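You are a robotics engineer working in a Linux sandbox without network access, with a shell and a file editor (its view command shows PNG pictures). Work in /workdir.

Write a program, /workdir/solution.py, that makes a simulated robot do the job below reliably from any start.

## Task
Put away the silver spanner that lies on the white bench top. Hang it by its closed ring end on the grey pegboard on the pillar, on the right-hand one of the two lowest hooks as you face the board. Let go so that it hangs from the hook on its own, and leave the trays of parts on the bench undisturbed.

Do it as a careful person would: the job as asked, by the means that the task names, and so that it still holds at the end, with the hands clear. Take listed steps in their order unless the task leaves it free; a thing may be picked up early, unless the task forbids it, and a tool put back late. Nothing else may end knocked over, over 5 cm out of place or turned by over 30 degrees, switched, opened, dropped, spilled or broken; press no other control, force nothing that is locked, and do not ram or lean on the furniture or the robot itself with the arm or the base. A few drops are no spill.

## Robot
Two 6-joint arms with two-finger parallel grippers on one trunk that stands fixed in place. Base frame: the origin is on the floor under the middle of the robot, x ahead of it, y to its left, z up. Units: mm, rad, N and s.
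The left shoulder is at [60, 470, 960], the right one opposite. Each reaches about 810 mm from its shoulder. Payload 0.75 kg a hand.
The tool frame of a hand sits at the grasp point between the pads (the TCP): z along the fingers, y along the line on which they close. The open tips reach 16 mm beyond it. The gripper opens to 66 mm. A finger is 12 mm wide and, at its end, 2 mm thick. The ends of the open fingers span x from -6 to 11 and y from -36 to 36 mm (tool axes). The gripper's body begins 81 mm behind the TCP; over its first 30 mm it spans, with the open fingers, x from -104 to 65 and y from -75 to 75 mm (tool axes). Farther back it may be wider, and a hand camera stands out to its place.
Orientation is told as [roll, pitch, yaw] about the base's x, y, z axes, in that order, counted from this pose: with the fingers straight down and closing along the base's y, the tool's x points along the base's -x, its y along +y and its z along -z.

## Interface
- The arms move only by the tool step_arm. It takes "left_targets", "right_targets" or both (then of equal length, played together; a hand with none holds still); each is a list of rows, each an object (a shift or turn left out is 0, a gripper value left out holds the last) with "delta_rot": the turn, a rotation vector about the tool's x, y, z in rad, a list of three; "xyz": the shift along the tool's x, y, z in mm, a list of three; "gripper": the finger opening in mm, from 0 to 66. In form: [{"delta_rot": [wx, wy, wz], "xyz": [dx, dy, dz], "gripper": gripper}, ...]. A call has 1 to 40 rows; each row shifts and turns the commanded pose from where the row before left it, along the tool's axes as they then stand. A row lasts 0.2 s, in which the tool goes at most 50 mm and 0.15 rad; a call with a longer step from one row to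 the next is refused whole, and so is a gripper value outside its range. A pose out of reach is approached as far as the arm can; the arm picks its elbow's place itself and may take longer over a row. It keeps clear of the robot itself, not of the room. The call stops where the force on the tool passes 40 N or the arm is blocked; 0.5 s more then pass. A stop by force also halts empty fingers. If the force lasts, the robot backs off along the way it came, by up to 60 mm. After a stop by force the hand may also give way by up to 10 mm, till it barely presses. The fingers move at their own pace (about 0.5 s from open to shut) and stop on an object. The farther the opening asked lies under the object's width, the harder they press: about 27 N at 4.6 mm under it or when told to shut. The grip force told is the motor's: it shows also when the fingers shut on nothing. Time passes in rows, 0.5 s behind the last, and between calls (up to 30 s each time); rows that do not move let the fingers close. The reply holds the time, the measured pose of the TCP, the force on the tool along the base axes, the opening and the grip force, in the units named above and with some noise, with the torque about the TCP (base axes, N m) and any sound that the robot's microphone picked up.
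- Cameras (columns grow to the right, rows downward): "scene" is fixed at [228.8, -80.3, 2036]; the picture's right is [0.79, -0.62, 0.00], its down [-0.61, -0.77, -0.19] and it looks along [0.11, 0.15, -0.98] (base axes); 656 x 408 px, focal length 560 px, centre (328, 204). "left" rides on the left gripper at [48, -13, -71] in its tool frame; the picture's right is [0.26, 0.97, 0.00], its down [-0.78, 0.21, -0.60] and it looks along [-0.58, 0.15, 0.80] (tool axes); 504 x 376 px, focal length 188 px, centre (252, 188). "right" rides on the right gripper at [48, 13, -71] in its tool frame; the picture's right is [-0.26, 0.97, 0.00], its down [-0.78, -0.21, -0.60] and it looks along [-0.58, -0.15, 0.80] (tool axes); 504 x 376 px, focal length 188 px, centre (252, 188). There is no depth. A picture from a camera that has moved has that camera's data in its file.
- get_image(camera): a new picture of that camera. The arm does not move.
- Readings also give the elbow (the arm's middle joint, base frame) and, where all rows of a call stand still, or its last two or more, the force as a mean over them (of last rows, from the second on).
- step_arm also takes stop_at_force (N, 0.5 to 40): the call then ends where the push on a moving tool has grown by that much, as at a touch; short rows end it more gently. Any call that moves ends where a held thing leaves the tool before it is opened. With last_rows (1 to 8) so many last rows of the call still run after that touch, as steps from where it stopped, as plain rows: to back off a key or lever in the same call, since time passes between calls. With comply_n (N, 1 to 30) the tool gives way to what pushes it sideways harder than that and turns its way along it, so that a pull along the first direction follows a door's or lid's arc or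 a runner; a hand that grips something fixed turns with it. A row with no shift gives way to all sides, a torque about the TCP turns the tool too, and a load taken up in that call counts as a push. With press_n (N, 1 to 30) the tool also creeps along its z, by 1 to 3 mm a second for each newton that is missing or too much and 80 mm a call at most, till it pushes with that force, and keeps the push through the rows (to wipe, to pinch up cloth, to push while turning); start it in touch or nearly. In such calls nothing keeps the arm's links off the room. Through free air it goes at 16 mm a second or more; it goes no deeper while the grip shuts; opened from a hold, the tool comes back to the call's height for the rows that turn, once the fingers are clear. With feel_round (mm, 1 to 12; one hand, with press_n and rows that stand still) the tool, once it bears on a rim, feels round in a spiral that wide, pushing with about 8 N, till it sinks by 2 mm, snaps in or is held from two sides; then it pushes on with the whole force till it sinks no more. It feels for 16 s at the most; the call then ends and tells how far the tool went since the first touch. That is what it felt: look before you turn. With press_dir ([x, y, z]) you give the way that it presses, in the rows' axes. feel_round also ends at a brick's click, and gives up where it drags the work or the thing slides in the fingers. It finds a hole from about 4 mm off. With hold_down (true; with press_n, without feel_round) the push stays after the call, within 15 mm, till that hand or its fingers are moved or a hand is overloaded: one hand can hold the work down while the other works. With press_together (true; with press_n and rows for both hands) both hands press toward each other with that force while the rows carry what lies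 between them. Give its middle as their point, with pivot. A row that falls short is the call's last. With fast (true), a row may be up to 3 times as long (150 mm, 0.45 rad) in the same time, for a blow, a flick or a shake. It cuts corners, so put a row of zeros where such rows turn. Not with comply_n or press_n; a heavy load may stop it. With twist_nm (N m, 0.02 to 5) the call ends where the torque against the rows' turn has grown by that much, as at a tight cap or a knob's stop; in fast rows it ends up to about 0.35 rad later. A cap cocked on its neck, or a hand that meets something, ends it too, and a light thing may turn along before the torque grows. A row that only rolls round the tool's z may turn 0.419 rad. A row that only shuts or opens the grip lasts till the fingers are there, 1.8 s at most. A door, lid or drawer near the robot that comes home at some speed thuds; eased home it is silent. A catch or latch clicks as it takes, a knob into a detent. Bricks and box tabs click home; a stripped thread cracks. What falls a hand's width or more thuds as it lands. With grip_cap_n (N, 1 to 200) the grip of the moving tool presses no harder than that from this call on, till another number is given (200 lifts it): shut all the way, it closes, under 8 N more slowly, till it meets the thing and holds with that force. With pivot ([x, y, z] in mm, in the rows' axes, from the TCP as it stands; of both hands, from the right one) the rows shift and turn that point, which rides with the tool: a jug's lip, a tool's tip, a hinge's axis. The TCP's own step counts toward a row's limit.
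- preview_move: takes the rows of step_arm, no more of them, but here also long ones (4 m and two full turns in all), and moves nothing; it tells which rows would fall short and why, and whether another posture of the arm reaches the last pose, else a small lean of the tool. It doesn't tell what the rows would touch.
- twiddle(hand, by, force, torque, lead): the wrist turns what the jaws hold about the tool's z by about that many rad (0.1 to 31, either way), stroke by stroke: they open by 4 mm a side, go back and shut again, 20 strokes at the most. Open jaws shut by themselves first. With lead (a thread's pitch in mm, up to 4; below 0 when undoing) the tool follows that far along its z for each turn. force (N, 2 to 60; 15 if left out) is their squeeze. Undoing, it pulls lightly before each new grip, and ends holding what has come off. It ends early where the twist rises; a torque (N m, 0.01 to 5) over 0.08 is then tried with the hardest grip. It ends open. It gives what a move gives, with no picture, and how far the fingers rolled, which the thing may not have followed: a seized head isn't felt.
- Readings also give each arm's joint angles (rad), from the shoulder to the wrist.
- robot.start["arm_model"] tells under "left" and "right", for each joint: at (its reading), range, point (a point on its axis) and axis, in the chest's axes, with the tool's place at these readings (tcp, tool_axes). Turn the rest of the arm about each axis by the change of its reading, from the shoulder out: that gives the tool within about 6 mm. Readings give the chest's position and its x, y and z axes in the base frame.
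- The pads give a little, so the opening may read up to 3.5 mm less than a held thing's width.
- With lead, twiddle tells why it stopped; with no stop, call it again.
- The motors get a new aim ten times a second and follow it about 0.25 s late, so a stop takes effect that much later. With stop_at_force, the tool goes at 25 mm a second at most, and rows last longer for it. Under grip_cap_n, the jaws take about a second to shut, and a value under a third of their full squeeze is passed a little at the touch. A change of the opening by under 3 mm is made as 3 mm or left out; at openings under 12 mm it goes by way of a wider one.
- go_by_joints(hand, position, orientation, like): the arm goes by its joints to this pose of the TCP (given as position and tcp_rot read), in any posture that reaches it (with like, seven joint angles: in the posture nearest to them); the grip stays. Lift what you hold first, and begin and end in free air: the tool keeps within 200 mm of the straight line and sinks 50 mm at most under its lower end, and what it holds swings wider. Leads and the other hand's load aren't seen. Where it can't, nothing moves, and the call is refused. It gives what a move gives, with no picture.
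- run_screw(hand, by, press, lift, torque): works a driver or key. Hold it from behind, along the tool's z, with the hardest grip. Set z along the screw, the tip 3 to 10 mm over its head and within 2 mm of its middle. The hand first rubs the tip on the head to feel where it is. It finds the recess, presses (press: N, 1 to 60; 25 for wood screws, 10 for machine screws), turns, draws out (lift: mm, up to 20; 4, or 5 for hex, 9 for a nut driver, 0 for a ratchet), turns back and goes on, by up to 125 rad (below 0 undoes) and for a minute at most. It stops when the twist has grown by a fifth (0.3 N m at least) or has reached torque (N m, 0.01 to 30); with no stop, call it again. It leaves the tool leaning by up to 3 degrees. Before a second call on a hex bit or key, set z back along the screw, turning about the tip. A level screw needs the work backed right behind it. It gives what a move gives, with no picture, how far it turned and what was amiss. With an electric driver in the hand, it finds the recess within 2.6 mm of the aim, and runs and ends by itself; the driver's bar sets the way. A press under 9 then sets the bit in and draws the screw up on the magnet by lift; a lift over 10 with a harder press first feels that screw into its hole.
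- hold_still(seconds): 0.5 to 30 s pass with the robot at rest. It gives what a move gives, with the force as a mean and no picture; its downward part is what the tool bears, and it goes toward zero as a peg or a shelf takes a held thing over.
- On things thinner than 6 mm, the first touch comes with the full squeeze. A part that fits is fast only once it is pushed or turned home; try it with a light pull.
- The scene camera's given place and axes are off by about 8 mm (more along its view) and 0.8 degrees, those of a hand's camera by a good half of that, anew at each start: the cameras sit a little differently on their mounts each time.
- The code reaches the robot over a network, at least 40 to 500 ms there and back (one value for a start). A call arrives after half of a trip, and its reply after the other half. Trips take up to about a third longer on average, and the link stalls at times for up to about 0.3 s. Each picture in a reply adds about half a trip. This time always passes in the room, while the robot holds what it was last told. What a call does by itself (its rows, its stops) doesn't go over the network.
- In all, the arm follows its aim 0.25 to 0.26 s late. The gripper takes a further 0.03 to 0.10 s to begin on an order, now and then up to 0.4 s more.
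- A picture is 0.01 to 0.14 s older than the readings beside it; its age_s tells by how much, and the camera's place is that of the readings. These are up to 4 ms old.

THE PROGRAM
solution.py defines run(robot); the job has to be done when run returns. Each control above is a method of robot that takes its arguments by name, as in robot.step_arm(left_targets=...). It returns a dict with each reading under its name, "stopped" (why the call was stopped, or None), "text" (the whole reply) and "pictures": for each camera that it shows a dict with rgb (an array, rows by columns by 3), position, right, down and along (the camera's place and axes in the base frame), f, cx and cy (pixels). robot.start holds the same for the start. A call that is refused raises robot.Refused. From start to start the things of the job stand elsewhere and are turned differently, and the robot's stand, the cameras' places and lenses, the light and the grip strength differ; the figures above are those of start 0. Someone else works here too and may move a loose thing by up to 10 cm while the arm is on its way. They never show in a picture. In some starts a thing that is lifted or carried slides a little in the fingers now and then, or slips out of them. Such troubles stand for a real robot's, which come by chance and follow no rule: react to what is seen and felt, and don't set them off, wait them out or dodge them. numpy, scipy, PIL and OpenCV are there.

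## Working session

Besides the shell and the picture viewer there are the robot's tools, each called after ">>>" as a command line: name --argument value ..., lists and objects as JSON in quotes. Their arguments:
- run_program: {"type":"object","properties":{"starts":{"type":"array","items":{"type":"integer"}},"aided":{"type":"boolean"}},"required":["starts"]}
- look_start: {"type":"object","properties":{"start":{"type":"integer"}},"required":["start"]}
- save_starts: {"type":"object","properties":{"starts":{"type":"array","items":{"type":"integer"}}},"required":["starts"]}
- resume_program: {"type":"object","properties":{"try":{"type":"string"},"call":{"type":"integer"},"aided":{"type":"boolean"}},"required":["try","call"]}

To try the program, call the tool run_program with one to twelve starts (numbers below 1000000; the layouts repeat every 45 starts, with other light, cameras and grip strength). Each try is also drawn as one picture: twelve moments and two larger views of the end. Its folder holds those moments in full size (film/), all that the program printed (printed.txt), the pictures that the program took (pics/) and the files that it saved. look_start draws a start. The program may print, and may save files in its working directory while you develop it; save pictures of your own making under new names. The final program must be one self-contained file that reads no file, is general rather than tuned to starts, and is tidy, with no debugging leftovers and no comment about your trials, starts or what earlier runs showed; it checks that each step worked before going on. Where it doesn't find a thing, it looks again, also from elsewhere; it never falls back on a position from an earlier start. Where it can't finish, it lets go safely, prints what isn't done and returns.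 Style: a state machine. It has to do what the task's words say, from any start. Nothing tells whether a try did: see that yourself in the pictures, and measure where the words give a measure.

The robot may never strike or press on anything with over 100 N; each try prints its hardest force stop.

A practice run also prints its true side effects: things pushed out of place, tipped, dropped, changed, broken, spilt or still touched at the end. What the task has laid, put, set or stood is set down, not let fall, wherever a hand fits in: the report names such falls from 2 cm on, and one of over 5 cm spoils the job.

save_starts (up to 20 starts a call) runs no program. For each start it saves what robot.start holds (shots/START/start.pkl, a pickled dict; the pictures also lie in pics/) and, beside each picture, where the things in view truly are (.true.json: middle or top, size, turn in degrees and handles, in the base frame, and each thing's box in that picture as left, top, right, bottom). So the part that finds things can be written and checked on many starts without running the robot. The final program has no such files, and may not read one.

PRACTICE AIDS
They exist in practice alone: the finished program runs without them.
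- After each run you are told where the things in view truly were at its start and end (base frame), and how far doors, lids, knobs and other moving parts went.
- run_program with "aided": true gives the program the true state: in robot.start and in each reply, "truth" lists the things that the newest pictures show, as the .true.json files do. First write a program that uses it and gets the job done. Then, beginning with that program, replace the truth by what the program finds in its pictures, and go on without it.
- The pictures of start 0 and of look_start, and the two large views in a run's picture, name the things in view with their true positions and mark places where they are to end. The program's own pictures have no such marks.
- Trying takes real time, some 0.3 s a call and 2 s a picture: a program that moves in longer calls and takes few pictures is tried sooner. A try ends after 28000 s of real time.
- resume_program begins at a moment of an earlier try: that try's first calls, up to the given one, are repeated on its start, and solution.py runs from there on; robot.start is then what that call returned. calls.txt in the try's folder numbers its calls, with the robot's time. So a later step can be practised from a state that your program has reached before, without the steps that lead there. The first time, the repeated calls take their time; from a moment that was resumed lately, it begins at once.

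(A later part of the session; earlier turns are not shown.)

```bash
cd /workdir && sed -n 1,420p src/p6_job.py
```

```text
# ---------------------------------------------------------------- the job

# The right hand takes the shaft at its balance, and gently, since a hard pinch would squeeze it out of the
# fingertips. The left takes it from the other face, nearer the ring and deep between its pads.
RIGHT_SPOT = 7 * X
GENTLE, FULL = 10, 200    # squeezes, in N
LEFT_GRASP = Pose([-33, 0, 0], frame(Z, -X) @ turn(Y * 22 * DEG))
EMPTY_WIDTH, WIDEST_HOLD = 3.0, 17.0

# The ring's way on to the hook: its middle, and by how many degrees its bore points down.
UP_TIP, ALONG_ROD = unit(HOOK[3] - HOOK[2]), unit(HOOK[1] - HOOK[2])
THREADING = [(HOOK[3] + 42 * UP_TIP - 20 * X, 50), (HOOK[3] + 24 * UP_TIP, 54), (HOOK[3] + 11 * UP_TIP, 54),
             (HOOK[3] + 3 * UP_TIP, 54), (HOOK[3] - 4 * UP_TIP, 54), (HOOK[3] - 12 * UP_TIP, 47),
             (HOOK[2] + unit(UP_TIP + ALONG_ROD), 29), (HOOK[2] + 11 * ALONG_ROD, 12), (HOOK[2] + 33 * ALONG_ROD, 2)]
OVER_TIP = 2    # the last stage before the ring meets the wire
SEAT = THREADING[-1][0] - 3.4 * Z
PATIENCE = 6    # troubles in any one state


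def upright(ring, pitch, slant):
    """The spanner's pose with its ring uppermost and its bore toward the board, pitched down.

    A slant swings the hand that holds it round to the left.
    """
    R = turn(-Z * slant * DEG) @ turn(Y * pitch * DEG) @ turn(X * slant * pitch / 35 * DEG) @ frame(X, -Z)
    return Pose(ring, R) @ Pose(-RING)


def tips_on(point, heading, lean, roll=0):
    """The tool's pose with its fingertips on a point, the camera's side leaning toward a heading."""
    R = frame(-Z, heading) @ turn(-Y * lean * DEG) @ turn(X * roll * DEG)
    return Pose(point - R @ [4.5, 0, 16.5] + 4.5 * np.sin(lean * DEG) * Z, R)


class Job:
    """A state machine: each state does one step, checks it, and returns the next state."""

    def __init__(self, robot):
        self.left, self.right = Arm(robot, "left", FULL), Arm(robot, "right", GENTLE)
        self.room = Room([self.left, self.right])
        self.hook = None     # the pose of the hook's root, as the left hand last saw it
        self.lying = None    # the spanner's pose, as it was last seen lying
        self.stage = None    # how far the left hand has come along THREADING
        self.slant = 0       # by how many degrees it comes from the left
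        self.pulls, self.troubles, self.hung = 0, Counter(), False

    def run(self):
        state = self.find_board
        while state and self.troubles["recover"] + self.troubles["give_up"] <= PATIENCE:
            try:
                state = state()
            except Trouble as trouble:
                print(f"Trouble in {state.__name__}: {trouble}.")
                self.troubles[state.__name__] += 1
                state = self.recover
        print("The spanner hangs on the hook." if self.hung else "Not done: the spanner is not seen to hang on the hook.")

    # ---- states

    def find_board(self):
        """The right hand finds the board, and is calibrated by it."""
        self.left.settle()
        self.right.settle()
        for eye in ([50, -90, 1230], [20, -130, 1330], [60, -30, 1150]):
            if self.view_board(self.right, np.array(eye), np.array([420, 130, 1200]), 0):
                break
        else:
            raise Trouble("the pegboard is not to be seen")
        for eye, roll in (([-270, -110, 200], -25), ([-230, -130, 120], 25)):
            self.view_board(self.right, self.room.corner + eye, self.room.corner + [0, 75, 190], roll)
        return self.find_hook

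    def find_hook(self):
        """The left hand looks at the board from several sides, till the hook is plain to see."""
        self.park(self.right)
        room, seen = self.room, 0
        for eye, roll in (([-270, 250, 200], 0), ([-240, 180, 140], -25), ([-230, 130, 290], 20),
                          ([-200, 200, 240], 0), ([-190, 20, 190], 0), ([-200, 120, 130], 20)):
            seen += self.view_board(self.left, room.corner + eye, room.corner + [0, 75, 190], roll)
            if seen >= 3:
                root = find_hook([s.view for s in room.sightings], np.vstack([s.holes for s in room.sightings]))
                if root is not None:
                    self.hook = Pose(room.corner + root)
                    return self.find_spanner
        raise Trouble("the hook is not to be seen")

    def find_spanner(self):
        """The right hand takes a close look at whatever may be the spanner."""
        self.park(self.left)
        self.right.grip(66)
        for guess in self.sightings_of_spanner():
            view = self.overlook(guess.p, 235, guess.R[:, 0])
            fits = find_lying(view, guess.p, 120, 1.25, 2) if view else []
            if fits and fits[0].score > 0.36:
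                self.lying = fits[0].pose
                return self.pick_up
        self.lying = None
        raise Trouble("the spanner is not to be seen")

    def pick_up(self):
        arm = self.right
        cost, grasp, above = self.plan_touch(arm, self.grasps())
        if cost > 7 and self.pulls < 3 and self.pulling_room() > 25:
            return self.pull_closer
        if cost > 30:
            raise Trouble("the spanner lies out of reach")
        self.come_down(grasp, above)
        arm.grip(0)
        if not EMPTY_WIDTH < arm.width < WIDEST_HOLD:
            raise Trouble(f"the right hand shut to {arm.width:.0f} mm, not on the shaft")
        held = arm.pose.inverse() @ self.lying
        between_pads = frame(held.R[:, 2] * [1, 0, 1], held.R[:, 0] * [1, 0, 1])
        arm.load = Pose((held @ RIGHT_SPOT) * [1, 0, 1], between_pads) @ Pose(-RIGHT_SPOT)
        arm.move(arm.pose.shifted(25 * Z), speed=8)
        arm.move(self.raised(arm, arm.pose, 70), speed=20)
        self.check_hold(arm)
        return self.hand_over

    def pull_closer(self):
        """Rake a spanner that lies far off and crosswise toward the robot, with both fingertips."""
        arm, heading = self.right, self.pulling_way()
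        beyond = self.lying @ (-HALF_HEIGHT * Z) - 32 * heading
        cost, begin, above = self.plan_touch(arm, [(tips_on(beyond, heading, lean), (lean / 40) ** 2)
                                                   for lean in range(15, 53, 3)])
        if cost > 30:
            raise Trouble("the spanner lies out of reach")
        way = min(self.pulling_room(), 120)
        self.room.travel(arm, above)
        arm.move(begin.shifted(25 * Z), speed=10, within=3)
        self.touch_down(arm, begin, 17)
        self.pulls += 1
        arm.ease_off()
        arm.move(arm.pose.shifted((way + 12) * heading - 3 * Z), speed=8, learn=False)
        arm.move(arm.pose.shifted(25 * Z - 8 * heading), speed=8, learn=False)
        self.lying = self.lying.shifted(way * heading)
        return self.find_spanner

    def hand_over(self):
        """The left hand takes the spanner, steering by its camera; then the right lets go."""
        left, right = self.left, self.right
        offered, waiting = self.plan_meeting()
        left.grip(48)
        self.room.travel(left, waiting)
        self.room.travel(right, offered)
        for back, span in ((45, 30), (0, 12)):
            left.move(self.see_held(right, span) @ LEFT_GRASP @ Pose(-back * Z), speed=12, within=4)
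        for _ in range(3):
            grasp = self.see_held(right, 10) @ LEFT_GRASP
            if norm(grasp.p - left.pose.p) < 3.5:
                break
            left.move(grasp, speed=8)
        left.grip(0)
        if not EMPTY_WIDTH < left.width < WIDEST_HOLD:
            raise Trouble(f"the left hand shut to {left.width:.0f} mm, not on the shaft")
        left.load, right.load = left.pose.inverse() @ right.pose @ right.load, None
        right.grip(40)
        self.draw_back(right, 80)
        self.check_hold(left)
        return self.go_to_hook

    def go_to_hook(self):
        self.park(self.right)
        self.see_held(self.left, 15)
        self.slant, begin = self.plan_threading()
        self.room.travel(self.left, begin)
        self.stage = 0
        return self.thread

    def thread(self):
        """Lead the ring over the hook's tip and along its rod, checking each stage by the camera."""
        self.see_ring()
        for self.stage in range(1, len(THREADING)):
            ring, pitch = THREADING[self.stage]
            for _ in range(7 if self.stage == OVER_TIP else 2):
                self.left.move(self.tool_for(ring, pitch), speed=7, learn=self.stage <= OVER_TIP)
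                miss = self.see_ring() - ring
                if self.stage > OVER_TIP and (norm(miss) > 7 or pitch > 50 and miss @ UP_TIP > 4):
                    raise Trouble("the ring has caught on the hook")
                if norm(np.cross(miss, UP_TIP)) < (1.4 if self.stage == OVER_TIP else 2.5) and norm(miss) < 3.5:
                    break
        return self.let_go

    def let_go(self):
        """Lower the ring till the rod is seen to bear it, ease off, and open the hand."""
        arm = self.left
        arm.move(self.tool_for(SEAT - 5 * Z, THREADING[-1][1]), speed=4, learn=False)
        ring = self.see_ring()
        if off_wire(ring) > 6.5:
            raise Trouble("the rod does not bear the ring")
        arm.ease_off()
        arm.grip(22)
        arm.load = None
        arm.grip(60)
        return self.check_hanging

    def check_hanging(self):
        """Take the hand away and see that the spanner hangs on the rod by its ring."""
        arm = self.left
        self.stage, released = None, arm.pose
        for away in ([0, 0, -50], [0, 0, -85], [10, -35, -85], [10, 35, -85]):
            arm.move(released @ Pose(away), speed=15)
            view = arm.look()
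            self.see_board(view)
            fit = find_held(view, self.hook @ upright(SEAT, 0, self.slant), 25)
            hanging = self.hook.inverse() @ fit.pose
            if fit.score > 0.35 and off_wire(hanging @ RING) < BORE_RADIUS + 2 and hanging.R[2, 0] < -0.9:
                self.hung = True
                arm.move(released @ Pose(-100 * Z))
                return None
        raise Trouble("the spanner is not on the hook")

    def recover(self):
        """Get the hands free after a trouble, and go on from where the spanner is."""
        left, right = self.left, self.right
        for arm in (left, right):
            if arm.load:
                arm.grip(0)
            if arm.width < EMPTY_WIDTH:
                arm.load = None
            if not arm.load and arm.width < 45:
                arm.grip(48)
        if self.stage is not None and not left.load:
            return self.check_hanging
        while self.stage is not None:
            left.move(self.tool_for(*THREADING[self.stage]), speed=8, learn=False)
            self.stage = self.stage - 1 if self.stage else None
        if norm(left.pose.p - right.pose.p) < 120:
            self.draw_back(right if left.load else left, 80)
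        if self.room.clearance(right, right.q, other_arm=False) < 25 and right.pose.R[2, 2] < -0.5:
            right.move(self.raised(right, right.pose, 40), speed=12)
        if self.hung or max(self.troubles.values()) > PATIENCE:
            return self.give_up
        if self.hook is None:
            return self.find_board
        return self.go_to_hook if left.load else self.hand_over if right.load else self.find_spanner

    def give_up(self):
        """Lay the spanner down, if a hand still holds it: the right on the bench, the left on the trunk."""
        for arm in (self.left, self.right):
            if arm.load:
                x, y, _ = self.room.corner
                place = [x + 130, y - 380, BENCH_TOP + 8] if arm is self.right else [60, 170, TRUNK_TOP + 16]
                face = -np.sign(arm.load.R[2, 2]) * Z
                _, pose, above = self.plan_touch(arm, [
                    (Pose(place, frame(face, turn(Z * heading * DEG) @ X)) @ arm.load.inverse(), 0)
                    for heading in range(0, 360, 20)])
                if pose is None:
                    raise Trouble("there is no place to lay the spanner down")
                self.room.travel(arm, above)
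                self.touch_down(arm, pose, 17)
                arm.ease_off()
                arm.load = None
                arm.grip(48)
                arm.move(self.raised(arm, arm.pose, 70))
        return None

    # ---- looking

    def view_board(self, arm, eye, target, roll):
        rolled = Pose([0, 0, 0], turn(Z * roll * DEG))
        self.room.go_to_best(arm, [(arm.looking(eye + aside * Y, target, Z, 14) @ rolled, (aside / 40) ** 2)
                                   for aside in range(-80, 81, 40)])
        return self.room.sight_board(arm)

    def overlook(self, target, distance, along=None):
        """A view down on a point, with a direction running between the fingers; None if there is no way to it."""
        arm, choices = self.right, []
        inward = unit((arm.shoulder - target) * [1, 1, 0])
        for tilt, swing in itertools.product(np.arange(0, 60, 5), (-30, 0, 30)):
            side = turn(Z * swing * DEG) @ inward
            eye = target + distance * (np.cos(tilt * DEG) * Z + np.sin(tilt * DEG) * side)
            choices += [(arm.looking(eye, target, up, 14 if along is None else 21), (tilt / 25) ** 2 + (swing / 30) ** 2)
                        for up in ([side] if along is None else [along, -along])]
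        if self.room.best_posture(arm, choices) is None:
            return None
        self.room.go_to_best(arm, choices)
        return arm.look()

    def sightings_of_spanner(self):
        """Poses where the spanner may lie: where it last lay, then what shows on the bench and on the trunk."""
        if self.lying:
            yield self.lying
        x, y, _ = self.room.corner
        bench, trunk = BENCH_TOP + HALF_HEIGHT, TRUNK_TOP + HALF_HEIGHT
        for place in np.array([[x + 150, y - 260, bench], [x + 150, y - 450, bench], [x + 230, y - 180, bench],
                               [60, -50, trunk], [x + 230, y - 620, bench], [60, -230, trunk]]):
            view = self.overlook(place, 380)
            if view:
                yield from (fit.pose for fit in find_lying(view, place, 300, 2.0, 4) if fit.score > 0.27)

    def see_lying(self):
        fit = follow_lying(self.right.look(), self.lying)
        if fit.score < 0.38:
            raise Trouble("the spanner is no longer where it lay")
        self.lying = fit.pose

    def see_held(self, holder, span, view=None):
        """The pose of the spanner that a hand holds, by the left hand's camera."""
        self.check_hold(holder)
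        view, guess, pivot = view or self.left.look(), holder.pose @ holder.load, None
        if holder is self.left:
            pivot = guess @ (holder.load.inverse().p * X)
        fit = find_held(view, guess, span, pivot)
        if fit.score < 0.5:
            fit = max(fit, find_held(view, guess, span + 20, pivot), key=lambda fit: fit.score)
        if min(fit.score, fit.ring) < 0.33:
            raise Trouble(f"the spanner is not to be seen in the {holder.hand} hand")
        holder.load = holder.pose.inverse() @ fit.pose
        return fit.pose

    def see_board(self, view):
        """Correct the hook's pose by the board's holes in a view of the left hand; tells whether they showed."""
        fit = find_holes(view, 20)
        if fit is None:
            return False
        board = view.camera @ fit[0].inverse()
        hook = board @ Pose(np.round((board.inverse() @ self.hook.p) / PITCH) * [0, PITCH, PITCH])
        if norm(hook.gap(self.hook, 100)) > 18:
            return False
        self.hook = hook
        return True

    def see_ring(self):
        """Where the ring of the spanner in the left hand is, from the hook's root."""
        view = self.left.look()
        if not self.see_board(view) and self.stage <= OVER_TIP:
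            raise Trouble("the board's holes do not show")
        return self.hook.inverse() @ self.see_held(self.left, 10, view) @ RING

    # ---- planning

    def grasps(self):
        """Poses for the right hand on the lying spanner, each with its drawback."""
        spot = self.lying @ (RIGHT_SPOT - HALF_HEIGHT * Z)
        return [(tips_on(spot, turn(Z * skew * DEG) @ self.lying.R[:, 0] * end, lean, roll),
                 (skew / 12) ** 2 + (lean / 20) ** 2 + (roll / 4) ** 2)
                for end in (1, -1) for skew in range(-20, 21, 5) for lean in range(0, 46, 5) for roll in (-4, -2, 0, 2, 4)]

    def plan_touch(self, arm, choices):
        """Of these (pose, drawback) pairs the best: its cost, its pose, and a posture above it."""
        plans = [(drawback + arm.strain(q) + self.room.cost(arm, above) + 0.1 * q[5] ** 2, pose, above)
                 for pose, drawback in choices for q in arm.postures(pose)
                 for above in arm.trace([self.raised(arm, pose, 60)], q) or []]
        return min(plans, key=lambda plan: plan[0], default=(np.inf, None, None))

    def pulling_way(self):
        across = self.lying.R[:, 1]
        return across * np.sign(across @ (self.right.shoulder - self.lying.p))

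    def pulling_room(self):
        """How far the spanner can be pulled and still lie well within the bench's edge."""
        middle = self.lying.p[0] - (self.room.corner[0] + BENCH_EDGE)
        return (middle - 35 - 30 * abs(self.lying.R[0, 0])) / max(-self.pulling_way()[0], 0.2)

    def plan_meeting(self):
        """Postures over the trunk: the right hand's to offer the spanner, the left hand's to wait before it.

        After a trouble, another of the good pairs is taken.
        """
        left, right, cost, plans = self.left, self.right, self.room.cost, []
        for x, z, yaw, pitch, roll in itertools.product((90, 140), (1100, 1170), (-20, 0, 20), (-20, 0, 20),
                                                        range(0, 360, 30)):
            spanner = Pose([x, 0, z], frame(turn(Z * yaw * DEG) @ turn(X * pitch * DEG) @ -Y, -Z) @ turn(Z * roll * DEG))
            offers = [(cost(right, q, False) + 0.1 * norm(q - right.q) ** 2, q)
                      for q in right.postures(spanner @ right.load.inverse())]
            waits = [(cost(left, q, False) + cost(left, back, False) + 0.1 * norm(back - left.q) ** 2, back)
                     for q in left.postures(spanner @ LEFT_GRASP)
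                     for back in left.trace([spanner @ LEFT_GRASP @ Pose(-90 * Z)], q) or []]
            plans += [(a + b, offered, waiting) for a, offered in offers for b, waiting in waits]
        if not plans:
            raise Trouble("the hands have no place to meet")
        plans.sort(key=lambda plan: plan[0])
        return plans[min(4 * self.troubles["hand_over"], len(plans) - 1)][1:]

    def plan_threading(self):
        """The slant and the first posture that make the threading easiest for the left arm."""
        arm, plans = self.left, []
        for slant in range(0, 21, 4):
            poses = [self.tool_for(ring, pitch, slant) for ring, pitch in THREADING]
            for begin in arm.postures(poses[0]):
                path = arm.trace(poses, begin)
                if path:
                    cost = max(map(arm.strain, path)) + self.room.cost(arm, begin) / 4
                    plans.append((cost + (slant / 10) ** 2, slant, begin))
        if not plans:
            raise Trouble("the left arm cannot reach the hook")
        return min(plans, key=lambda plan: plan[0])[1:]

    def tool_for(self, ring, pitch, slant=None):
        """The left tool's pose that brings the ring to a place given from the hook's root."""
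        return self.hook @ upright(ring, pitch, self.slant if slant is None else slant) @ self.left.load.inverse()

    @staticmethod
    def raised(arm, pose, height):
        """A pose higher up and, if it is far out, nearer to the shoulder."""
        inward = (arm.shoulder - pose.p) * [1, 1, 0]
        return pose.shifted(height * (Z + unit(inward) * np.clip((norm(inward) - 400) / 400, 0, 0.5)))

    # ---- moving

    def come_down(self, pose, above):
        """Set the right fingertips down astride the spanner, steering by the camera."""
        arm, hold = self.right, self.lying.inverse() @ pose
        arm.grip(48)
        self.room.travel(arm, above)
        self.see_lying()
        arm.move((self.lying @ hold).shifted(22 * Z), speed=10, within=3)
        self.see_lying()
        self.touch_down(arm, self.lying @ hold, 8)
        self.see_lying()
        if norm((self.lying @ hold).p - arm.pose.p) > 12:
            raise Trouble("the fingertips have not come down astride the spanner")

    @staticmethod
    def touch_down(arm, pose, start):
        """Lower the hand in small steps, from a height over a pose, till it stops following and presses lightly."""
        reached = [np.inf, np.inf]
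        for height in range(start, -34, -3):
            arm.move(pose.shifted(height * Z), speed=5, learn=False)
            reached.append(arm.pose.p[2] - pose.p[2])
```

```bash
cd /workdir && sed -n 420,442p src/p6_job.py; cat src/p5_room.py src/p2_spanner.py
```

```text
            reached.append(arm.pose.p[2] - pose.p[2])
            if reached[-1] > max(height + 6.5, reached[-3] - 2.5):
                return
        raise Trouble(f"the {arm.hand} hand finds no ground")

    @staticmethod
    def draw_back(arm, way):
        arm.move(arm.pose @ Pose(-way * Z), speed=15)

    @staticmethod
    def check_hold(arm):
        if arm.width < EMPTY_WIDTH:
            raise Trouble(f"the {arm.hand} hand has lost the spanner")

    def park(self, arm):
        """Take a hand out of the other one's way, unless it is out of it already."""
        if arm.pose.p[1] * arm.side > -130:
            self.room.go_to_best(arm, [(Pose([x, -260 * arm.side, 1130], frame(X - down * Z, Z)), down + abs(x - 250) / 100)
                                       for x in (50, 120, 190, 250) for down in (0.5, 1, 2)])


def run(robot):
    Job(robot).run()
# ---------------------------------------------------------------- the room

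FAR = 3000.0
BENCH_TOP, TRUNK_TOP = 800.0, 890.0
BENCH_EDGE = 26.0    # how far the bench begins behind the board's face


class Room:
    """Where the board is, how the arms are calibrated by it, and what they must keep clear of."""

    def __init__(self, arms):
        self.arms = arms
        self.sightings = []
        self.corner = None
        self.boxes = self.furniture()

    def furniture(self):
        """Boxes (lowest and highest corner) round the trunk, the mast, the bench and the pillar."""
        boxes = [[[-240, -FAR, 0], [180, FAR, TRUNK_TOP]], [[-175, -45, 0], [-85, 45, FAR]],
                 [[0, -FAR, 0], [FAR, FAR, BENCH_TOP]]]
        if self.corner is None:
            return np.array(boxes + [[[190, -120, 0], [FAR, 380, FAR]]])
        beside_board = [[[-3, -40, -FAR], [FAR, 365, FAR]],     # pillar
                        [[-100, 60, 195], [0, 270, FAR]],       # hooks
                        [[-70, 55, 40], [0, 95, FAR]],          # where the spanner is to hang
                        [[130, -105, 160], [FAR, 0, 320]],      # switches
                        [[275, -FAR, -FAR], [FAR, 0, -180]]]    # trays
        return np.vstack([boxes, np.add(beside_board, self.corner)])

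    def clearance(self, arm, q, other_arm=True):
        middles, radii = arm.balls(q)
        outside = np.maximum(self.boxes[:, 0] - middles[:, None], middles[:, None] - self.boxes[:, 1])
        depth = np.minimum(outside.max(axis=2), 0)
        gaps = [(np.linalg.norm(np.maximum(outside, 0), axis=2) + depth).min(axis=1) - radii]
        for other in self.arms:
            if other_arm and other is not arm:
                others, sizes = other.balls(other.q)
                gaps.append((np.linalg.norm(middles[:, None] - others, axis=2) - sizes).min(axis=1) - radii)
        return min(float(np.min(gaps)), arm.own_clearance(q, middles, radii))

    def route(self, arm, goal):
        """Postures to pass on a way that does not come near anything, by growing a tree from either end."""
        ends = [(q, self.clearance(arm, q) - 4) for q in (arm.q, goal)]
        random, weights = np.random.default_rng(0), np.array([3, 3, 2, 1, 1, 0.6])

        def advance(begin, end):
            """The last posture on a direct swing up to which it is free."""
            way = np.linspace(begin, end, int(np.abs(end - begin).max() / 0.05) + 3)
            for last, q in zip(way, way[1:]):
                if self.clearance(arm, q) < min(22, *(gap + 40 * norm(q - root) for root, gap in ends)):
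                    return last
            return end

        def free(begin, end):
            return advance(begin, end) is end

        def grow(tree, toward):
            """Add a branch to a tree, which is a list of ways from its root."""
            way = min(tree, key=lambda way: norm((way[-1] - toward) * weights))
            q = advance(way[-1], toward)
            if q is toward or norm(q - way[-1]) > 0.15:
                tree.append(way + [q if q is toward else q + 0.2 * (way[-1] - q)])
            return tree[-1]

        if free(arm.q, goal):
            return [goal]
        trees, ways = [[[arm.q]], [[goal]]], []
        for count, spread in enumerate(np.linspace(0.25, 1.0, 3000)):
            via = arm.q + (goal - arm.q) * np.clip(random.uniform(-0.3, 1.3), 0, 1) + spread * random.normal(size=6)
            if arm.leeway(via) > 0.15 and via[2] > 1.1:
                first = grow(trees[count % 2], via)
                second = grow(trees[1 - count % 2], first[-1])
                if second[-1] is first[-1]:
                    ways.append((first + second[-2::-1])[::1 - 2 * (count % 2)])
            if len(ways) == 5:
                break
        if not ways:
            raise Trouble(f"there is no free way for the {arm.hand} arm")
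        way = min(ways, key=lambda way: np.linalg.norm(np.diff(way, axis=0) * weights, axis=1).sum())
        short = [arm.q]
        while way:
            reached = next((i for i in range(len(way) - 1, 0, -1) if free(short[-1], way[i])), 0)
            short, way = short + [way[reached]], way[reached + 1:]
        return short[1:]

    def travel(self, arm, goal):
        for _ in range(4):
            with contextlib.suppress(FellShort):
                for q in self.route(arm, goal):
                    arm.swing(q, speed=25 if arm.load else 38)
                return
        raise Trouble(f"the {arm.hand} arm does not get to its posture")

    def cost(self, arm, q, other_arm=True):
        """How awkward a posture is, and how near it comes to anything."""
        return arm.strain(q) + (max(0, 45 - self.clearance(arm, q, other_arm)) / 8) ** 2

    def best_posture(self, arm, choices):
        """The posture for the best of these (pose, drawback) pairs, or None."""
        found = [(drawback + self.cost(arm, q) + 0.3 * norm(q - arm.q), q) for pose, drawback in choices
                 for q in arm.postures(pose) if self.clearance(arm, q) > 10]
        return min(found, key=lambda pair: pair[0])[1] if found else None

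    def go_to_best(self, arm, choices):
        goal = self.best_posture(arm, choices)
        if goal is None:
            raise Trouble(f"the {arm.hand} arm cannot get to {choices[0][0].p.round()}")
        self.travel(arm, goal)

    def sight_board(self, arm):
        """Look at the board and improve the calibration by it; tells whether it was seen."""
        view = arm.look()
        fit = find_holes(view, 40)
        if fit is None:
            return False
        holes = on_plain_ground(view, *fit)
        shift = np.zeros(3)
        if self.corner is not None:
            shift = np.round((view.camera.p - fit[0].p - self.corner) / PITCH) * [0, PITCH, PITCH]
        view.camera = fit[0].shifted(shift)
        self.sightings.append(Sighting(arm, arm.q, view, holes + shift))
        own = [sighting for sighting in self.sightings if sighting.arm is arm]
        lowest = hole_range(np.vstack([sighting.holes for sighting in own]))[0]
        for sighting in own:
            sighting.view.camera = sighting.view.camera.shifted(-lowest)
            sighting.holes[:] -= lowest
        self.calibrate()
        return True

    def calibrate(self):
        """Fit the board's place and both arms' joint offsets to all sightings."""
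        usual = np.tile([0.7, 0.7, 0.7, 3.0, 1.5, 3.0], 2) * DEG

        def misses(x):
            offsets = dict(zip(self.arms, (x[3:] * usual).reshape(2, 6)))
            gaps = [(arm.chain(q + offsets[arm])[1] @ arm.mount).gap(view.camera.shifted(x[:3]), 180) / 1.5
                    for arm, q, view, _ in self.sightings]
            return np.r_[np.ravel(gaps), x[3:]]

        x = least_squares(misses, np.zeros(15)).x
        self.corner = x[:3]
        for arm, offsets in zip(self.arms, (x[3:] * usual).reshape(2, 6)):
            arm.offsets = offsets
        self.boxes = self.furniture()


Sighting = namedtuple("Sighting", "arm q view holes")


# ---------------------------------------------------------------- the spanner

# Its frame: origin in the middle, x from the ring to the open end, z along the ring's bore.
RING = np.array([-76.7, 0, 0])
BORE_RADIUS, HALF_HEIGHT = 7.3, 4.1
SHAFT_SIDE = np.array([[-65, 6.9, 0], [-55, 5.9, 0], [-25, 5.7, 0], [5, 5.9, 0], [35, 6.7, 0], [47, 7.5, 0], [58, 9, 0]])
SHAFT = pieces(SHAFT_SIDE, SHAFT_SIDE * [1, -1, 1], step=3.0)
RIM, BORE = pieces(arc(RING[0], 10.2), step=1.5), pieces(arc(RING[0], BORE_RADIUS), step=1.5)
HEAD = pieces(arc(72, 14.4, 40, 320), [[81, 6.6, 0], *arc(73, 6.6, 90, 270), [81, -6.6, 0]])
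BEYOND_ENDS = pieces(*([[96 * end, side, 0], [150 * end, side, 0]] for end in (1, -1) for side in (6, -6)), step=3.0)

Fit = namedtuple("Fit", "pose score shaft ring head")


def ring_outline(eye):
    """The ring's edges that show from a place in the spanner's frame."""
    face = np.sign(eye[2]) * HALF_HEIGHT * Z
    rim, bore = (RIM - face).mean(axis=0), (BORE - face).mean(axis=0)
    outside = np.sum((eye - rim) * (rim - RING) * [1, 1, 0], axis=1) > 0
    mouth = bore + (eye - bore) * 2 * HALF_HEIGHT / (abs(eye[2]) + HALF_HEIGHT)
    inside = np.linalg.norm(mouth - face - RING, axis=1) < BORE_RADIUS
    return np.concatenate([RIM + face, BORE + face, RIM[:, outside] - face, BORE[:, inside] - face], axis=1)


def spanner_outline(view, pose):
    """The spanner's edges that a view shows, and for each of shaft, ring and head their weights."""
    eye = pose.inverse() @ view.camera.p
    parts = [SHAFT, ring_outline(eye), HEAD + 2 * np.sign(eye[2]) * Z]
    outline = np.concatenate(parts, axis=1)
    weights = block_diag(*(np.full(part.shape[1], 1 / part.shape[1]) for part in parts))
    return outline, weights * view.shows(pose @ outline[0], margin=5)


def fit_spanner(view, guess, depth, tilts, trust=(1, 1, 1)):
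    """Refine a pose. It may stray by about `depth` along the line of sight and `tilts` about its x and y."""
    axes = frame(guess.p - view.camera.p, guess.R[:, 0])

    def pose(x):
        return Pose(guess.p + axes @ (x[:3] * [1, 1, 3]), guess.R @ turn(x[3:] / [20, 40, 70]))

    def score(x):
        stray = (3 * x[2] / depth) ** 2 + np.sum((x[3:5] / [20, 40] / tilts) ** 2)
        return view.match(pose(x) @ outline, blur) @ shares - 0.006 * stray

    x = np.zeros(6)
    for blur in (2.4, 1.3, 0.8):
        outline, weights = spanner_outline(view, pose(x))
        shares = trust @ weights / max(np.sum(trust @ weights), 0.5)
        x, _ = climb(score, x, np.full(6, 0.8 * blur))
    matches = view.match(pose(x) @ outline, blur)
    return Fit(pose(x), matches @ shares, *(weights @ matches / np.maximum(weights.sum(axis=1), 0.5)))


def lying_guesses(view, middle, span, grain, count):
    """The level poses within `span` of a point, and as high, that look most like the spanner."""
    axis = np.arange(-span - 90, span + 90, grain)
    image, shown = view.flattened(Pose(middle + 2 * Z), axis, axis)
    field = [part * shown for part in edge_field(image, 1.0)]
    parts = [SHAFT, RIM, BORE, HEAD, BEYOND_ENDS]
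    outline = np.concatenate(parts, axis=1)
    weights = np.concatenate([np.full(part.shape[1], share / part.shape[1])
                              for part, share in zip(parts, (0.4, 0.15, 0.15, 0.3, -0.3))])
    half = int(152 / grain) + 1
    best, best_heading = np.full(shown.shape, -1.0), np.zeros(shown.shape)
    for heading in np.arange(0, 360, 2.5) * DEG:
        a, b = (outline @ turn(Z * heading).T)[..., :2]
        column, row = np.round((a + b) / 2 / grain + half).astype(int).T
        twice = 2 * np.arctan2(*(b - a).T[::-1])
        score = np.zeros(shown.shape)
        for part, sign in zip(field, (np.cos(twice), np.sin(twice))):
            kernel = np.zeros((2 * half + 1, 2 * half + 1), np.float32)
            np.add.at(kernel, (row, column), -sign * weights)
            score += cv2.filter2D(part, -1, kernel, borderType=cv2.BORDER_CONSTANT)
        best_heading[score > best] = heading
        best = np.maximum(best, score)
    within = np.abs(axis) <= span
    rows, columns = np.nonzero((best == ndimage.maximum_filter(best, int(30 / grain))) & within & within[:, None])
    return [Pose(middle + [axis[columns[i]], axis[rows[i]], 0], turn(Z * best_heading[rows[i], columns[i]]))
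            for i in np.argsort(-best[rows, columns])[:count]]


def fit_lying(view, guess):
    """Refine the pose of a spanner that lies flat."""
    fit = fit_spanner(view, guess, 6, (2 * DEG, 1.5 * DEG))
    return fit._replace(pose=Pose(fit.pose.p, frame(Z, fit.pose.R[:, 0])))


def find_lying(view, middle, span, grain, count):
    """Fits of the spanner lying round about a point, the best first.

    All its parts have to show, and the ground should be alike on both its sides, unlike at an edge.
    """
    def judged(fit):
        left, right = (view.brightness(fit.pose @ (np.outer(range(-55, 50, 5), X) + side * Y)) for side in (14, -14))
        alike = np.mean(np.abs(np.log(left / right)) < 0.4)
        return fit._replace(score=(2 * fit.score + min(fit.shaft, fit.ring, fit.head)) / 3 * (0.6 + 0.4 * alike))

    fits = [max((judged(fit_lying(view, guess @ Pose([0, 0, 0], turn(Z * end)))) for end in (0, np.pi)),
                key=lambda fit: fit.score) for guess in lying_guesses(view, middle, span, grain, count)]
    return sorted(fits, key=lambda fit: -fit.score)


def follow_lying(view, guess):
    """Fit the lying spanner again, within a finger's width of where it was seen."""
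    outline, weights = spanner_outline(view, guess)
    near = [guess @ Pose([x, y, 0]) for x in range(-12, 13, 3) for y in range(-12, 13)]
    return fit_lying(view, max(near, key=lambda pose: view.match(pose @ outline, 1.3) @ weights.sum(axis=0)))


def find_held(view, guess, span, pivot=None):
    """Fit the spanner in the air: first its ring, within `span` of the guess, and from that the rest.

    If the camera's own hand holds it, the fingers hide much, but the shaft runs through the `pivot` between them.
    """
    ring = guess @ RING
    distance = norm(ring - view.camera.p)
    across = np.arange(-span, span + 0.1, distance / 110)
    along = np.arange(-span, span + 0.1, distance / 22)
    grid = np.stack(np.meshgrid(across, across, along, indexing="ij"), axis=-1)
    grid[..., :2] *= 1 + grid[..., 2:] / distance
    shifts = grid @ frame(ring - view.camera.p, guess.R[:, 0]).T
    face = (guess @ ring_outline(guess.inverse() @ view.camera.p))[:, :RIM.shape[1] + BORE.shape[1]:2]
    scores = np.array([view.match(face[:, None, None] + layer[:, :, None], 1.3).mean(axis=-1) for layer in shifts])
    peaks = scores == ndimage.maximum_filter(scores, 5)
    fits = []
    for shift in shifts[peaks][np.argsort(-scores[peaks])[:3]]:
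        pose = guess.shifted(shift)
        if pivot is None:
            outline, weights = spanner_outline(view, pose)
            poses = [swung(pose, pitch * DEG, yaw * DEG) for pitch in range(-30, 31, 3) for yaw in range(-8, 9)]
            pose = max(poses, key=lambda pose: view.match(pose @ outline, 1.3) @ weights.sum(axis=0))
            fits.append(fit_spanner(view, pose, 15, (5 * DEG, 15 * DEG)))
        else:
            fit = fit_spanner(view, through(pose, pivot), 15, (3 * DEG, 1.5 * DEG), trust=(0.4, 1, 0.1))
            fits.append(fit._replace(pose=through(fit.pose, pivot)))
    return max(fits, key=lambda fit: fit.score)


def swung(pose, pitch, yaw=0.0):
    """The spanner turned about its ring."""
    return pose @ Pose(RING, turn([0, pitch, yaw])) @ Pose(-RING)


def through(pose, point):
    """The spanner pitched about its ring so that its shaft runs level with a point."""
    x, _, z = pose.inverse() @ point - RING
    return swung(pose, -np.arctan2(z, x))
```

```bash
cd /workdir && cat src/p1_vision.py src/p3_board.py; cat dev/devlog.py dev/mk.sh dev/grasps.py dev/ex5.sh; ls runs | tail -20
```

```text
# ---------------------------------------------------------------- pictures and outlines

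def camera_of(picture):
    axes = np.column_stack([picture["right"], picture["down"], picture["along"]])
    return Pose(picture["position"], Rotation.from_matrix(axes).as_matrix())


class View:
    """A picture with the pose of its camera (axes: right, down, along)."""

    def __init__(self, picture, camera=None):
        self.rgb = picture["rgb"]
        self.f, self.centre = picture["f"], np.array([picture["cx"], picture["cy"]])
        self.camera = camera or camera_of(picture)
        self.fields = {}

    def pixels(self, points, camera=None):
        camera = camera or self.camera
        local = (points - camera.p) @ camera.R
        return self.centre + self.f * local[..., :2] / np.maximum(local[..., 2:], 1.0)

    def rays(self, pixels, camera=None):
        local = (pixels - self.centre) / self.f
        return np.column_stack([local, np.ones(len(local))]) @ (camera or self.camera).R.T

    def shows(self, points, margin=3):
        at = self.pixels(points)
        return np.all((at > margin) & (at < 2 * self.centre - margin), axis=-1)

    def brightness(self, points, camera=None):
        at = np.moveaxis(self.pixels(points, camera) - 0.5, -1, 0)[::-1]
        return ndimage.map_coordinates(self.rgb.mean(axis=2) + 5, at, order=1, mode="nearest")

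    def flattened(self, plane, u, v):
        """The picture as it lies on a plane, sampled at these x and y of the plane."""
        points = plane @ np.stack([*np.meshgrid(u, v), np.zeros((len(v), len(u)))], axis=-1)
        at = (self.pixels(points) - 0.5).astype(np.float32)
        image = cv2.remap(self.rgb, at[..., 0], at[..., 1], cv2.INTER_CUBIC, borderMode=cv2.BORDER_REPLICATE)
        return image, self.shows(points)

    def match(self, outline, blur, camera=None):
        """For each piece of an outline, how well the picture has an edge along it (-1 to 1)."""
        if blur not in self.fields:
            self.fields[blur] = edge_field(self.rgb, blur)
        a, b = self.pixels(outline[0], camera), self.pixels(outline[1], camera)
        at = np.moveaxis((a + b) / 2 - 0.5, -1, 0)[::-1]
        c, s = (ndimage.map_coordinates(part, at, order=1) for part in self.fields[blur])
        twice = 2 * np.arctan2(b[..., 1] - a[..., 1], b[..., 0] - a[..., 0])
        return -(c * np.cos(twice) + s * np.sin(twice))


def edge_field(rgb, blur):
    """Direction of the edges, as cosine and sine of twice the gradient's angle.

    Scaled by the contrast round about, since chrome may be lighter or darker than its background.
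    """
    image = cv2.GaussianBlur(np.sqrt(rgb.astype(np.float32) + 10), (0, 0), 0.6)
    gx, gy = cv2.Scharr(image, -1, 1, 0) / 32, cv2.Scharr(image, -1, 0, 1) / 32
    xx, yy, xy = (cv2.GaussianBlur((a * b).mean(axis=2), (0, 0), blur) for a, b in ((gx, gx), (gy, gy), (gx, gy)))
    scale = 0.5 * (xx + yy) + 0.5 * cv2.GaussianBlur(xx + yy, (0, 0), 2.5 * blur + 1) + 0.004
    return 0.75 * (xx - yy) / scale, 1.5 * xy / scale


def pieces(*lines, step=2.0):
    """Cut polylines into short pieces: an array of their starts and one of their ends."""
    starts, ends = [], []
    for line in map(np.array, lines):
        way = np.r_[0, np.cumsum(np.linalg.norm(np.diff(line, axis=0), axis=1))]
        even = np.linspace(0, way[-1], max(2, round(way[-1] / step) + 1))
        points = np.column_stack([np.interp(even, way, part) for part in line.T])
        starts.append(points[:-1])
        ends.append(points[1:])
    return np.array([np.vstack(starts), np.vstack(ends)])


def arc(x, radius, begin=0, end=360):
    angle = np.linspace(begin, end, 73) * DEG
    return np.column_stack([x + radius * np.cos(angle), radius * np.sin(angle), 0 * angle])


def climb(score, start, steps):
    """The nearest maximum of a score, and its value."""
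    simplex = np.vstack([start, start + np.diag(steps)])
    best = minimize(lambda x: -score(x), start, method="Nelder-Mead",
                    options={"initial_simplex": simplex, "xatol": 0.03, "fatol": 1e-4, "maxfev": 90 * len(start)})
    return best.x, -best.fun


# The ends of the open fingers as the hand's camera sees them, in the tool frame.
FINGER_END = np.array([[-11.4, 35.7, -18], [-0.35, 33, 16.6], [9.4, 33.3, 16.6], [13.8, 45.3, -7]])
FINGER_EDGES = pieces(FINGER_END, FINGER_END * [1, -1, 1], step=1.5)


def true_mount(view, mount):
    """Where a hand's camera sits in the tool frame, by where it sees the open fingers."""
    def score(shift, blur):
        return view.match(FINGER_EDGES, blur, mount.shifted(shift)).mean()

    shift = max(map(np.array, itertools.product(range(-12, 13, 2), range(-12, 13, 2), (-6.0, 0.0, 6.0))),
                key=lambda shift: score(shift, 2.0))
    for blur in (2.0, 0.8):
        shift, _ = climb(lambda shift: score(shift, blur), shift, np.full(3, blur))
    return mount.shifted(shift)


# ---------------------------------------------------------------- the pegboard

# Its frame has the base's axes and lies in its face, at the hole in its lower right corner.
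PITCH = 25.0


def dark_spots(rgb):
    """Pixels at the middles of small spots that are darker than all round them."""
    grey = np.log(cv2.cvtColor(rgb, cv2.COLOR_RGB2GRAY).astype(np.float32) + 8)
    strength = 0
    for size in (1.2, 2.0, 3.2):
        soft = cv2.GaussianBlur(grey, (0, 0), size)
        xx, yy, xy = (cv2.Sobel(soft, -1, i, j) / 4 for i, j in ((2, 0), (0, 2), (1, 1)))
        strength = np.maximum(strength, size ** 2 * np.sqrt(np.maximum(xx * yy - xy ** 2, 0)) * (xx > 0))
    s = cv2.GaussianBlur(strength, (0, 0), 1.0)
    soft = cv2.GaussianBlur(grey, (0, 0), 0.8)
    rings = (np.abs(np.hypot(*np.mgrid[-r:r + 1, -r:r + 1]) - r) < 0.6 for r in (3, 5, 8, 12))
    apart = np.max([cv2.erode(soft, ring.astype(np.uint8)) for ring in rings], axis=0) > soft + 0.12
    v, u = np.add(np.nonzero(((s == ndimage.maximum_filter(s, 7)) & (s > 0.05) & apart)[3:-3, 3:-3]), 3)

    def peak(before, after):
        return (after - before) / (2 * (2 * s[v, u] - after - before) + 1e-9)

    return np.column_stack([u + peak(s[v, u - 1], s[v, u + 1]), v + peak(s[v - 1, u], s[v + 1, u])]) + 0.5


def match_holes(view, spots, camera, slack, reach=np.inf):
    """The spots that lie within `slack` mm of a hole, among other such spots, and those holes."""
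    rays = view.rays(spots, camera)
    hits = camera.p - rays * camera.p[0] / np.maximum(rays[:, :1], 0.05)
    holes = np.round(hits / PITCH) * PITCH
    near = (np.linalg.norm(hits - holes, axis=1) < slack) & (np.linalg.norm(holes, axis=1) < reach)
    spots, holes = spots[near], holes[near]
    company = cKDTree(np.unique(holes, axis=0)).query_ball_point(holes, 1.5 * PITCH, return_length=True) >= 4
    return spots[company], holes[company]


def fit_holes(view, spots, guess, stages):
    """The camera's pose before the board and the holes that it sees, or None if they are too few."""
    camera = guess
    for slack, reach in stages:
        seen, holes = match_holes(view, spots, camera, slack, reach)
        if len(holes) < 8:
            return None

        def misses(x):
            moved = camera.nudged(x, 200)
            return np.r_[(view.pixels(holes, moved) - seen).ravel(), moved.gap(guess, 10)[3:]]

        camera = camera.nudged(least_squares(misses, np.zeros(6), loss="soft_l1", f_scale=0.5).x, 200)
    return camera, holes


def find_holes(view, least):
    """As fit_holes, with at least so many holes, from the camera's rough axes alone.

    The frame then lies at any one of the holes.
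    """
    spots = dark_spots(view.rgb)
    rays = view.rays(spots)
    ahead = rays[:, 0] > 0.25 * np.linalg.norm(rays, axis=1)
    spots, slopes = spots[ahead], rays[ahead] / rays[ahead, :1]
    if len(spots) < least:
        return None
    tree = cKDTree(slopes)
    step = np.median(tree.query(slopes, 5)[0][:, 1:], axis=1)
    square = np.array(list(itertools.product([0], (-1, 0, 1), (-1, 0, 1))))
    uneven = tree.query(slopes[:, None] + step[:, None, None] * square)[0].max(axis=1) / step
    stages = [(7, 40), (6, 60), (5, 90), (4, 140), (4, 220), (3, 400), (3, 600)]
    fits = [fit_holes(view, spots, Pose(-slopes[i] * PITCH / step[i], view.camera.R), stages)
            for i in np.argsort(uneven)[:4]]
    return max((fit for fit in fits if fit and len(fit[1]) >= least), key=lambda fit: len(fit[1]), default=None)


def on_plain_ground(view, camera, holes):
    """Those of the holes that have an even surface all round, unlike spots at the board's edge."""
    around = holes[:, None] + np.array(list(itertools.product([0], (-7, 7), (-7, 7))))
    grey = view.brightness(around, camera)
    return holes[grey.max(axis=1) < 1.3 * grey.min(axis=1)]


def hole_range(holes):
    """Lowest and highest y and z of the columns and rows that have several holes."""
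    holes = np.unique(holes, axis=0)
    filled = [[line for line in set(part) if np.sum(part == line) >= 4] or [0.0] for part in holes.T]
    return np.array([min(lines) for lines in filled]), np.array([max(lines) for lines in filled])


# A hook's wire from the hole that holds it: down the board, out along the rod, and up the tip.
HOOK = np.array([[-4.0, 0, 0], [-5, 0, -20], [-82, 0, -15], [-92, 0, 3]])
HOOK_AXIS = pieces(HOOK[:2], HOOK[1:3], HOOK[2:], step=3.0)
WIRE_RADIUS = 2.5


def off_wire(point):
    """How far a point, given from a hook's root, is from the middle of its wire."""
    return float(np.linalg.norm(pieces(HOOK, step=0.5)[0] - point, axis=1).min())


def hook_score(views, root, blur=0.8):
    """How well the sides of a hook's wire show, with its root at this pose."""
    axis = root @ HOOK_AXIS
    total = weight = 0
    for view in views:
        sight = axis[0] - view.camera.p
        across = np.cross(axis[1] - axis[0], sight)
        length = np.linalg.norm(across, axis=1)
        seen = length / np.sum(sight ** 2, axis=1) * view.shows(axis[0])
        for side in (WIRE_RADIUS, -WIRE_RADIUS):
            total += view.match(axis + side * across / length[:, None], blur) @ seen
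            weight += seen.sum()
    return total / (weight + 0.02)


def find_hook(views, holes):
    """The root of the rightmost hook in the lowest row of hooks, or None."""
    _, (_, width, height) = hole_range(holes)
    roots = np.array(list(itertools.product([0], np.arange(0, width + 1, PITCH), np.arange(0, height + 1, PITCH))))
    scores = np.array([hook_score(views, Pose(root)) for root in roots])
    hooks = roots[scores > max(0.25, 0.55 * scores.max())]
    return min(hooks, key=lambda root: (root[2], root[1]), default=None)


# ---- development only
import pickle, time
np.set_printoptions(linewidth=200,suppress=True,precision=2)
LOG=[]; TEXT=[]; THINGS={}; TAG=['']; CLOCK=[0]
def note(*a): TEXT.append(f'[{CLOCK[0]:.0f}] '+' '.join(str(np.round(x,2)) if isinstance(x,(float,np.ndarray)) else str(x) for x in a))
def savelog():
    pickle.dump(LOG,open('log.pkl','wb')); open('log.txt','w').write('\n'.join(TEXT)+'\n')
class Spy:
    def __init__(s,robot):
        s._r=robot; s.start=robot.start; s.Refused=robot.Refused; s._t(robot.start)
    def _t(s,r):
        s.last=r
        if 't' in r: CLOCK[0]=r['t']
        for t in r.get('truth',[]) or []: THINGS[t['name']]=t
        return r
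    def __getattr__(s,n): return lambda **k: s._t(getattr(s._r,n)(**k))
_follow=Arm.follow
def _f(self,path,learn=True):
    try: _follow(self,path,learn)
    finally:
        g=self.forward(path[-1])
        note('  mv',self.hand[0],len(path),g.p.round(),'err',(self.pose.p-g.p).round(1),(turn_vector(self.pose.R@g.R.T)/DEG).round(1),'q',self.q.round(2),'lag',((self.q-self.aim)*1000).round(),'F',self.force.round(),'w',self.width)
Arm.follow=_f
_look=Arm.look
def _l(self):
    v=_look(self); r=self.robot.last
    sp=[t for t in r.get('truth',[]) or [] if t['name']=='spanner']
    LOG.append(dict(tag=TAG[0],hand=self.hand,pic=r['pictures'][self.hand],q=self.q,offsets=self.offsets,tool=(self.pose.p,self.pose.R),cam=(v.camera.p,v.camera.R),width=self.width,sp=sp[0] if sp else None,load=self.load and (self.load.p,self.load.R),t=CLOCK[0]))
    note('look',len(LOG)-1,self.hand,TAG[0],*([sp[0]['centre'],sp[0]['yaw'],sp[0].get('tilt')] if sp else []))
    return v
Arm.look=_l
def _wrap(cls,name,fmt):
    f=getattr(cls,name)
    def g(self,*a,**k):
        if fmt is None: TAG[0]=name; note('==',name); SEQ.append(name)
        r=f(self,*a,**k)
        if fmt: note('  ',name,*fmt(self,r,*a))
        return r
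    g.__name__=name; setattr(cls,name,g)
def _wrapf(name,fmt):
    f=globals()[name]
    def g(*a,**k):
        r=f(*a,**k); note('  ',name,*fmt(r,*a)); return r
    globals()[name]=g
SEQ=[]
def _fit(f):
    if LOG: LOG[-1].setdefault('fits',[]).append((f.pose.p,f.pose.R,f.score))
    return [f.pose.p.round(1),round(float(np.degrees(np.arctan2(f.pose.R[1,0],f.pose.R[0,0])))),np.array(f[1:])]
for n in 'find_board find_hook find_spanner pick_up pull_closer hand_over go_to_hook thread let_go check_hanging recover give_up'.split(): _wrap(Job,n,None)
_wrap(Job,'see_ring',lambda s,r:['stage',s.stage,'err',(r-THREADING[s.stage][0]).round(1),'aside',norm(np.cross(r-THREADING[s.stage][0],UP_TIP)),'wire',off_wire(r),'inhand',(s.left.load@RING).round(1),s.left.load.R[:,0],'drift',(s.hook@HOOK[3]-s.room.corner-[0,75,225]-HOOK[3]).round(1)])
_wrap(Job,'plan_touch',lambda s,r,a,c:[r[0],r[2]])
_wrap(Room,'sight_board',lambda s,r,a:[r,s.corner,a.offsets/DEG,len(s.sightings[-1].holes) if r else 0])
_wrap(Arm,'settle',lambda s,r:[s.hand,s.q])
_wrap(Arm,'grip',lambda s,r,w:[s.hand,w,s.width])
_wrapf('find_hook',lambda r,v,h:[r,r is not None and hook_score(v,Pose(r))])
_wrapf('find_lying',lambda r,*a:[x for f in r[:3] for x in _fit(f)+['|']])
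_wrapf('follow_lying',lambda r,*a:_fit(r))
_wrapf('find_held',lambda r,v,g,*a:_fit(r)+['ring off',(r.pose@RING-g@RING).round(1),'ang',r.pose.angle_to(g)/DEG])
_print=print
def print(*a): _print(*a); note('PRINT',*a)
def run(robot):
    try: Job(Spy(robot)).run()
    finally: _print(' '.join(s[:9] for s in SEQ),f't={CLOCK[0]:.0f}'); savelog()
#!/bin/bash
cd /workdir; cat src/p[0-9]*.py dev/devlog.py "$@" > solution.py; python3 -c "import ast;ast.parse(open('solution.py').read())"
exec(open('dev/lib.py').read())
import re,os
for d in sorted(glob.glob('runs/*')):
    run=d[5:]
    if int(run[:3])<int(sys.argv[1]) or not os.path.exists(d+'/log.txt'): continue
    Lg=log(run); lines=open(d+'/log.txt').read().split('\n'); last=None; tag=''
    for i,l in enumerate(lines):
        if '== ' in l: tag=l.split()[-1]
        m=re.search(r'look (\d+) right',l)
        if m: last=Lg[int(m[1])]
        m=re.search(r'\[(\d+)\] +grip right 0 ([\d.]+)',l)
        if m and tag=='pick_up':
            R=last['tool'][1]; p=last['tool'][0]; t0=int(m[1]); end='?'
            for k in lines[i:]:
                if 'Trouble' in k and ('left the' in k or 'shut to' in k or 'lost' in k): end=f"SLIP {int(k[1:k.index(']')])-t0}s"; break
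                if 'grip right 40' in k: end=f"ok {int(k[1:k.index(']')])-t0}s"; break
            f=last.get('fits'); h=Pose(p,R).inverse()@Pose(f[-1][0],f[-1][1]) if f else None
            sp=last['sp']
            print(run,'lean %.0f roll %.1f'%tuple(np.degrees(np.arcsin(R[2,:2]))),'w',m[2],end,'spot',h and (h@RIGHT_SPOT).round(1),'along',h and (h.inverse()@[4.5,0,16]).round(1),'skew',h and round(np.degrees(np.arcsin(h.R[1,0]))),'ring ahead',h and h.R[0,0]<0, sp and sp['centre'][2])
cd /workdir; (cat src/p0_head.py; echo "PRE,PRESS,GRIP,CAP=$1,$2,$3,$4"; cat dev/ex5.py) > solution.py
014_start26
014_start29
014_start4
014_start5
014_start8
015_start29
016_start5
017_start5
018_start5
019_start5
020_start5
021_start5
022_start5
023_start5
024_start5
025_start29
026_start18
026_start29
026_start5
026_start8
```

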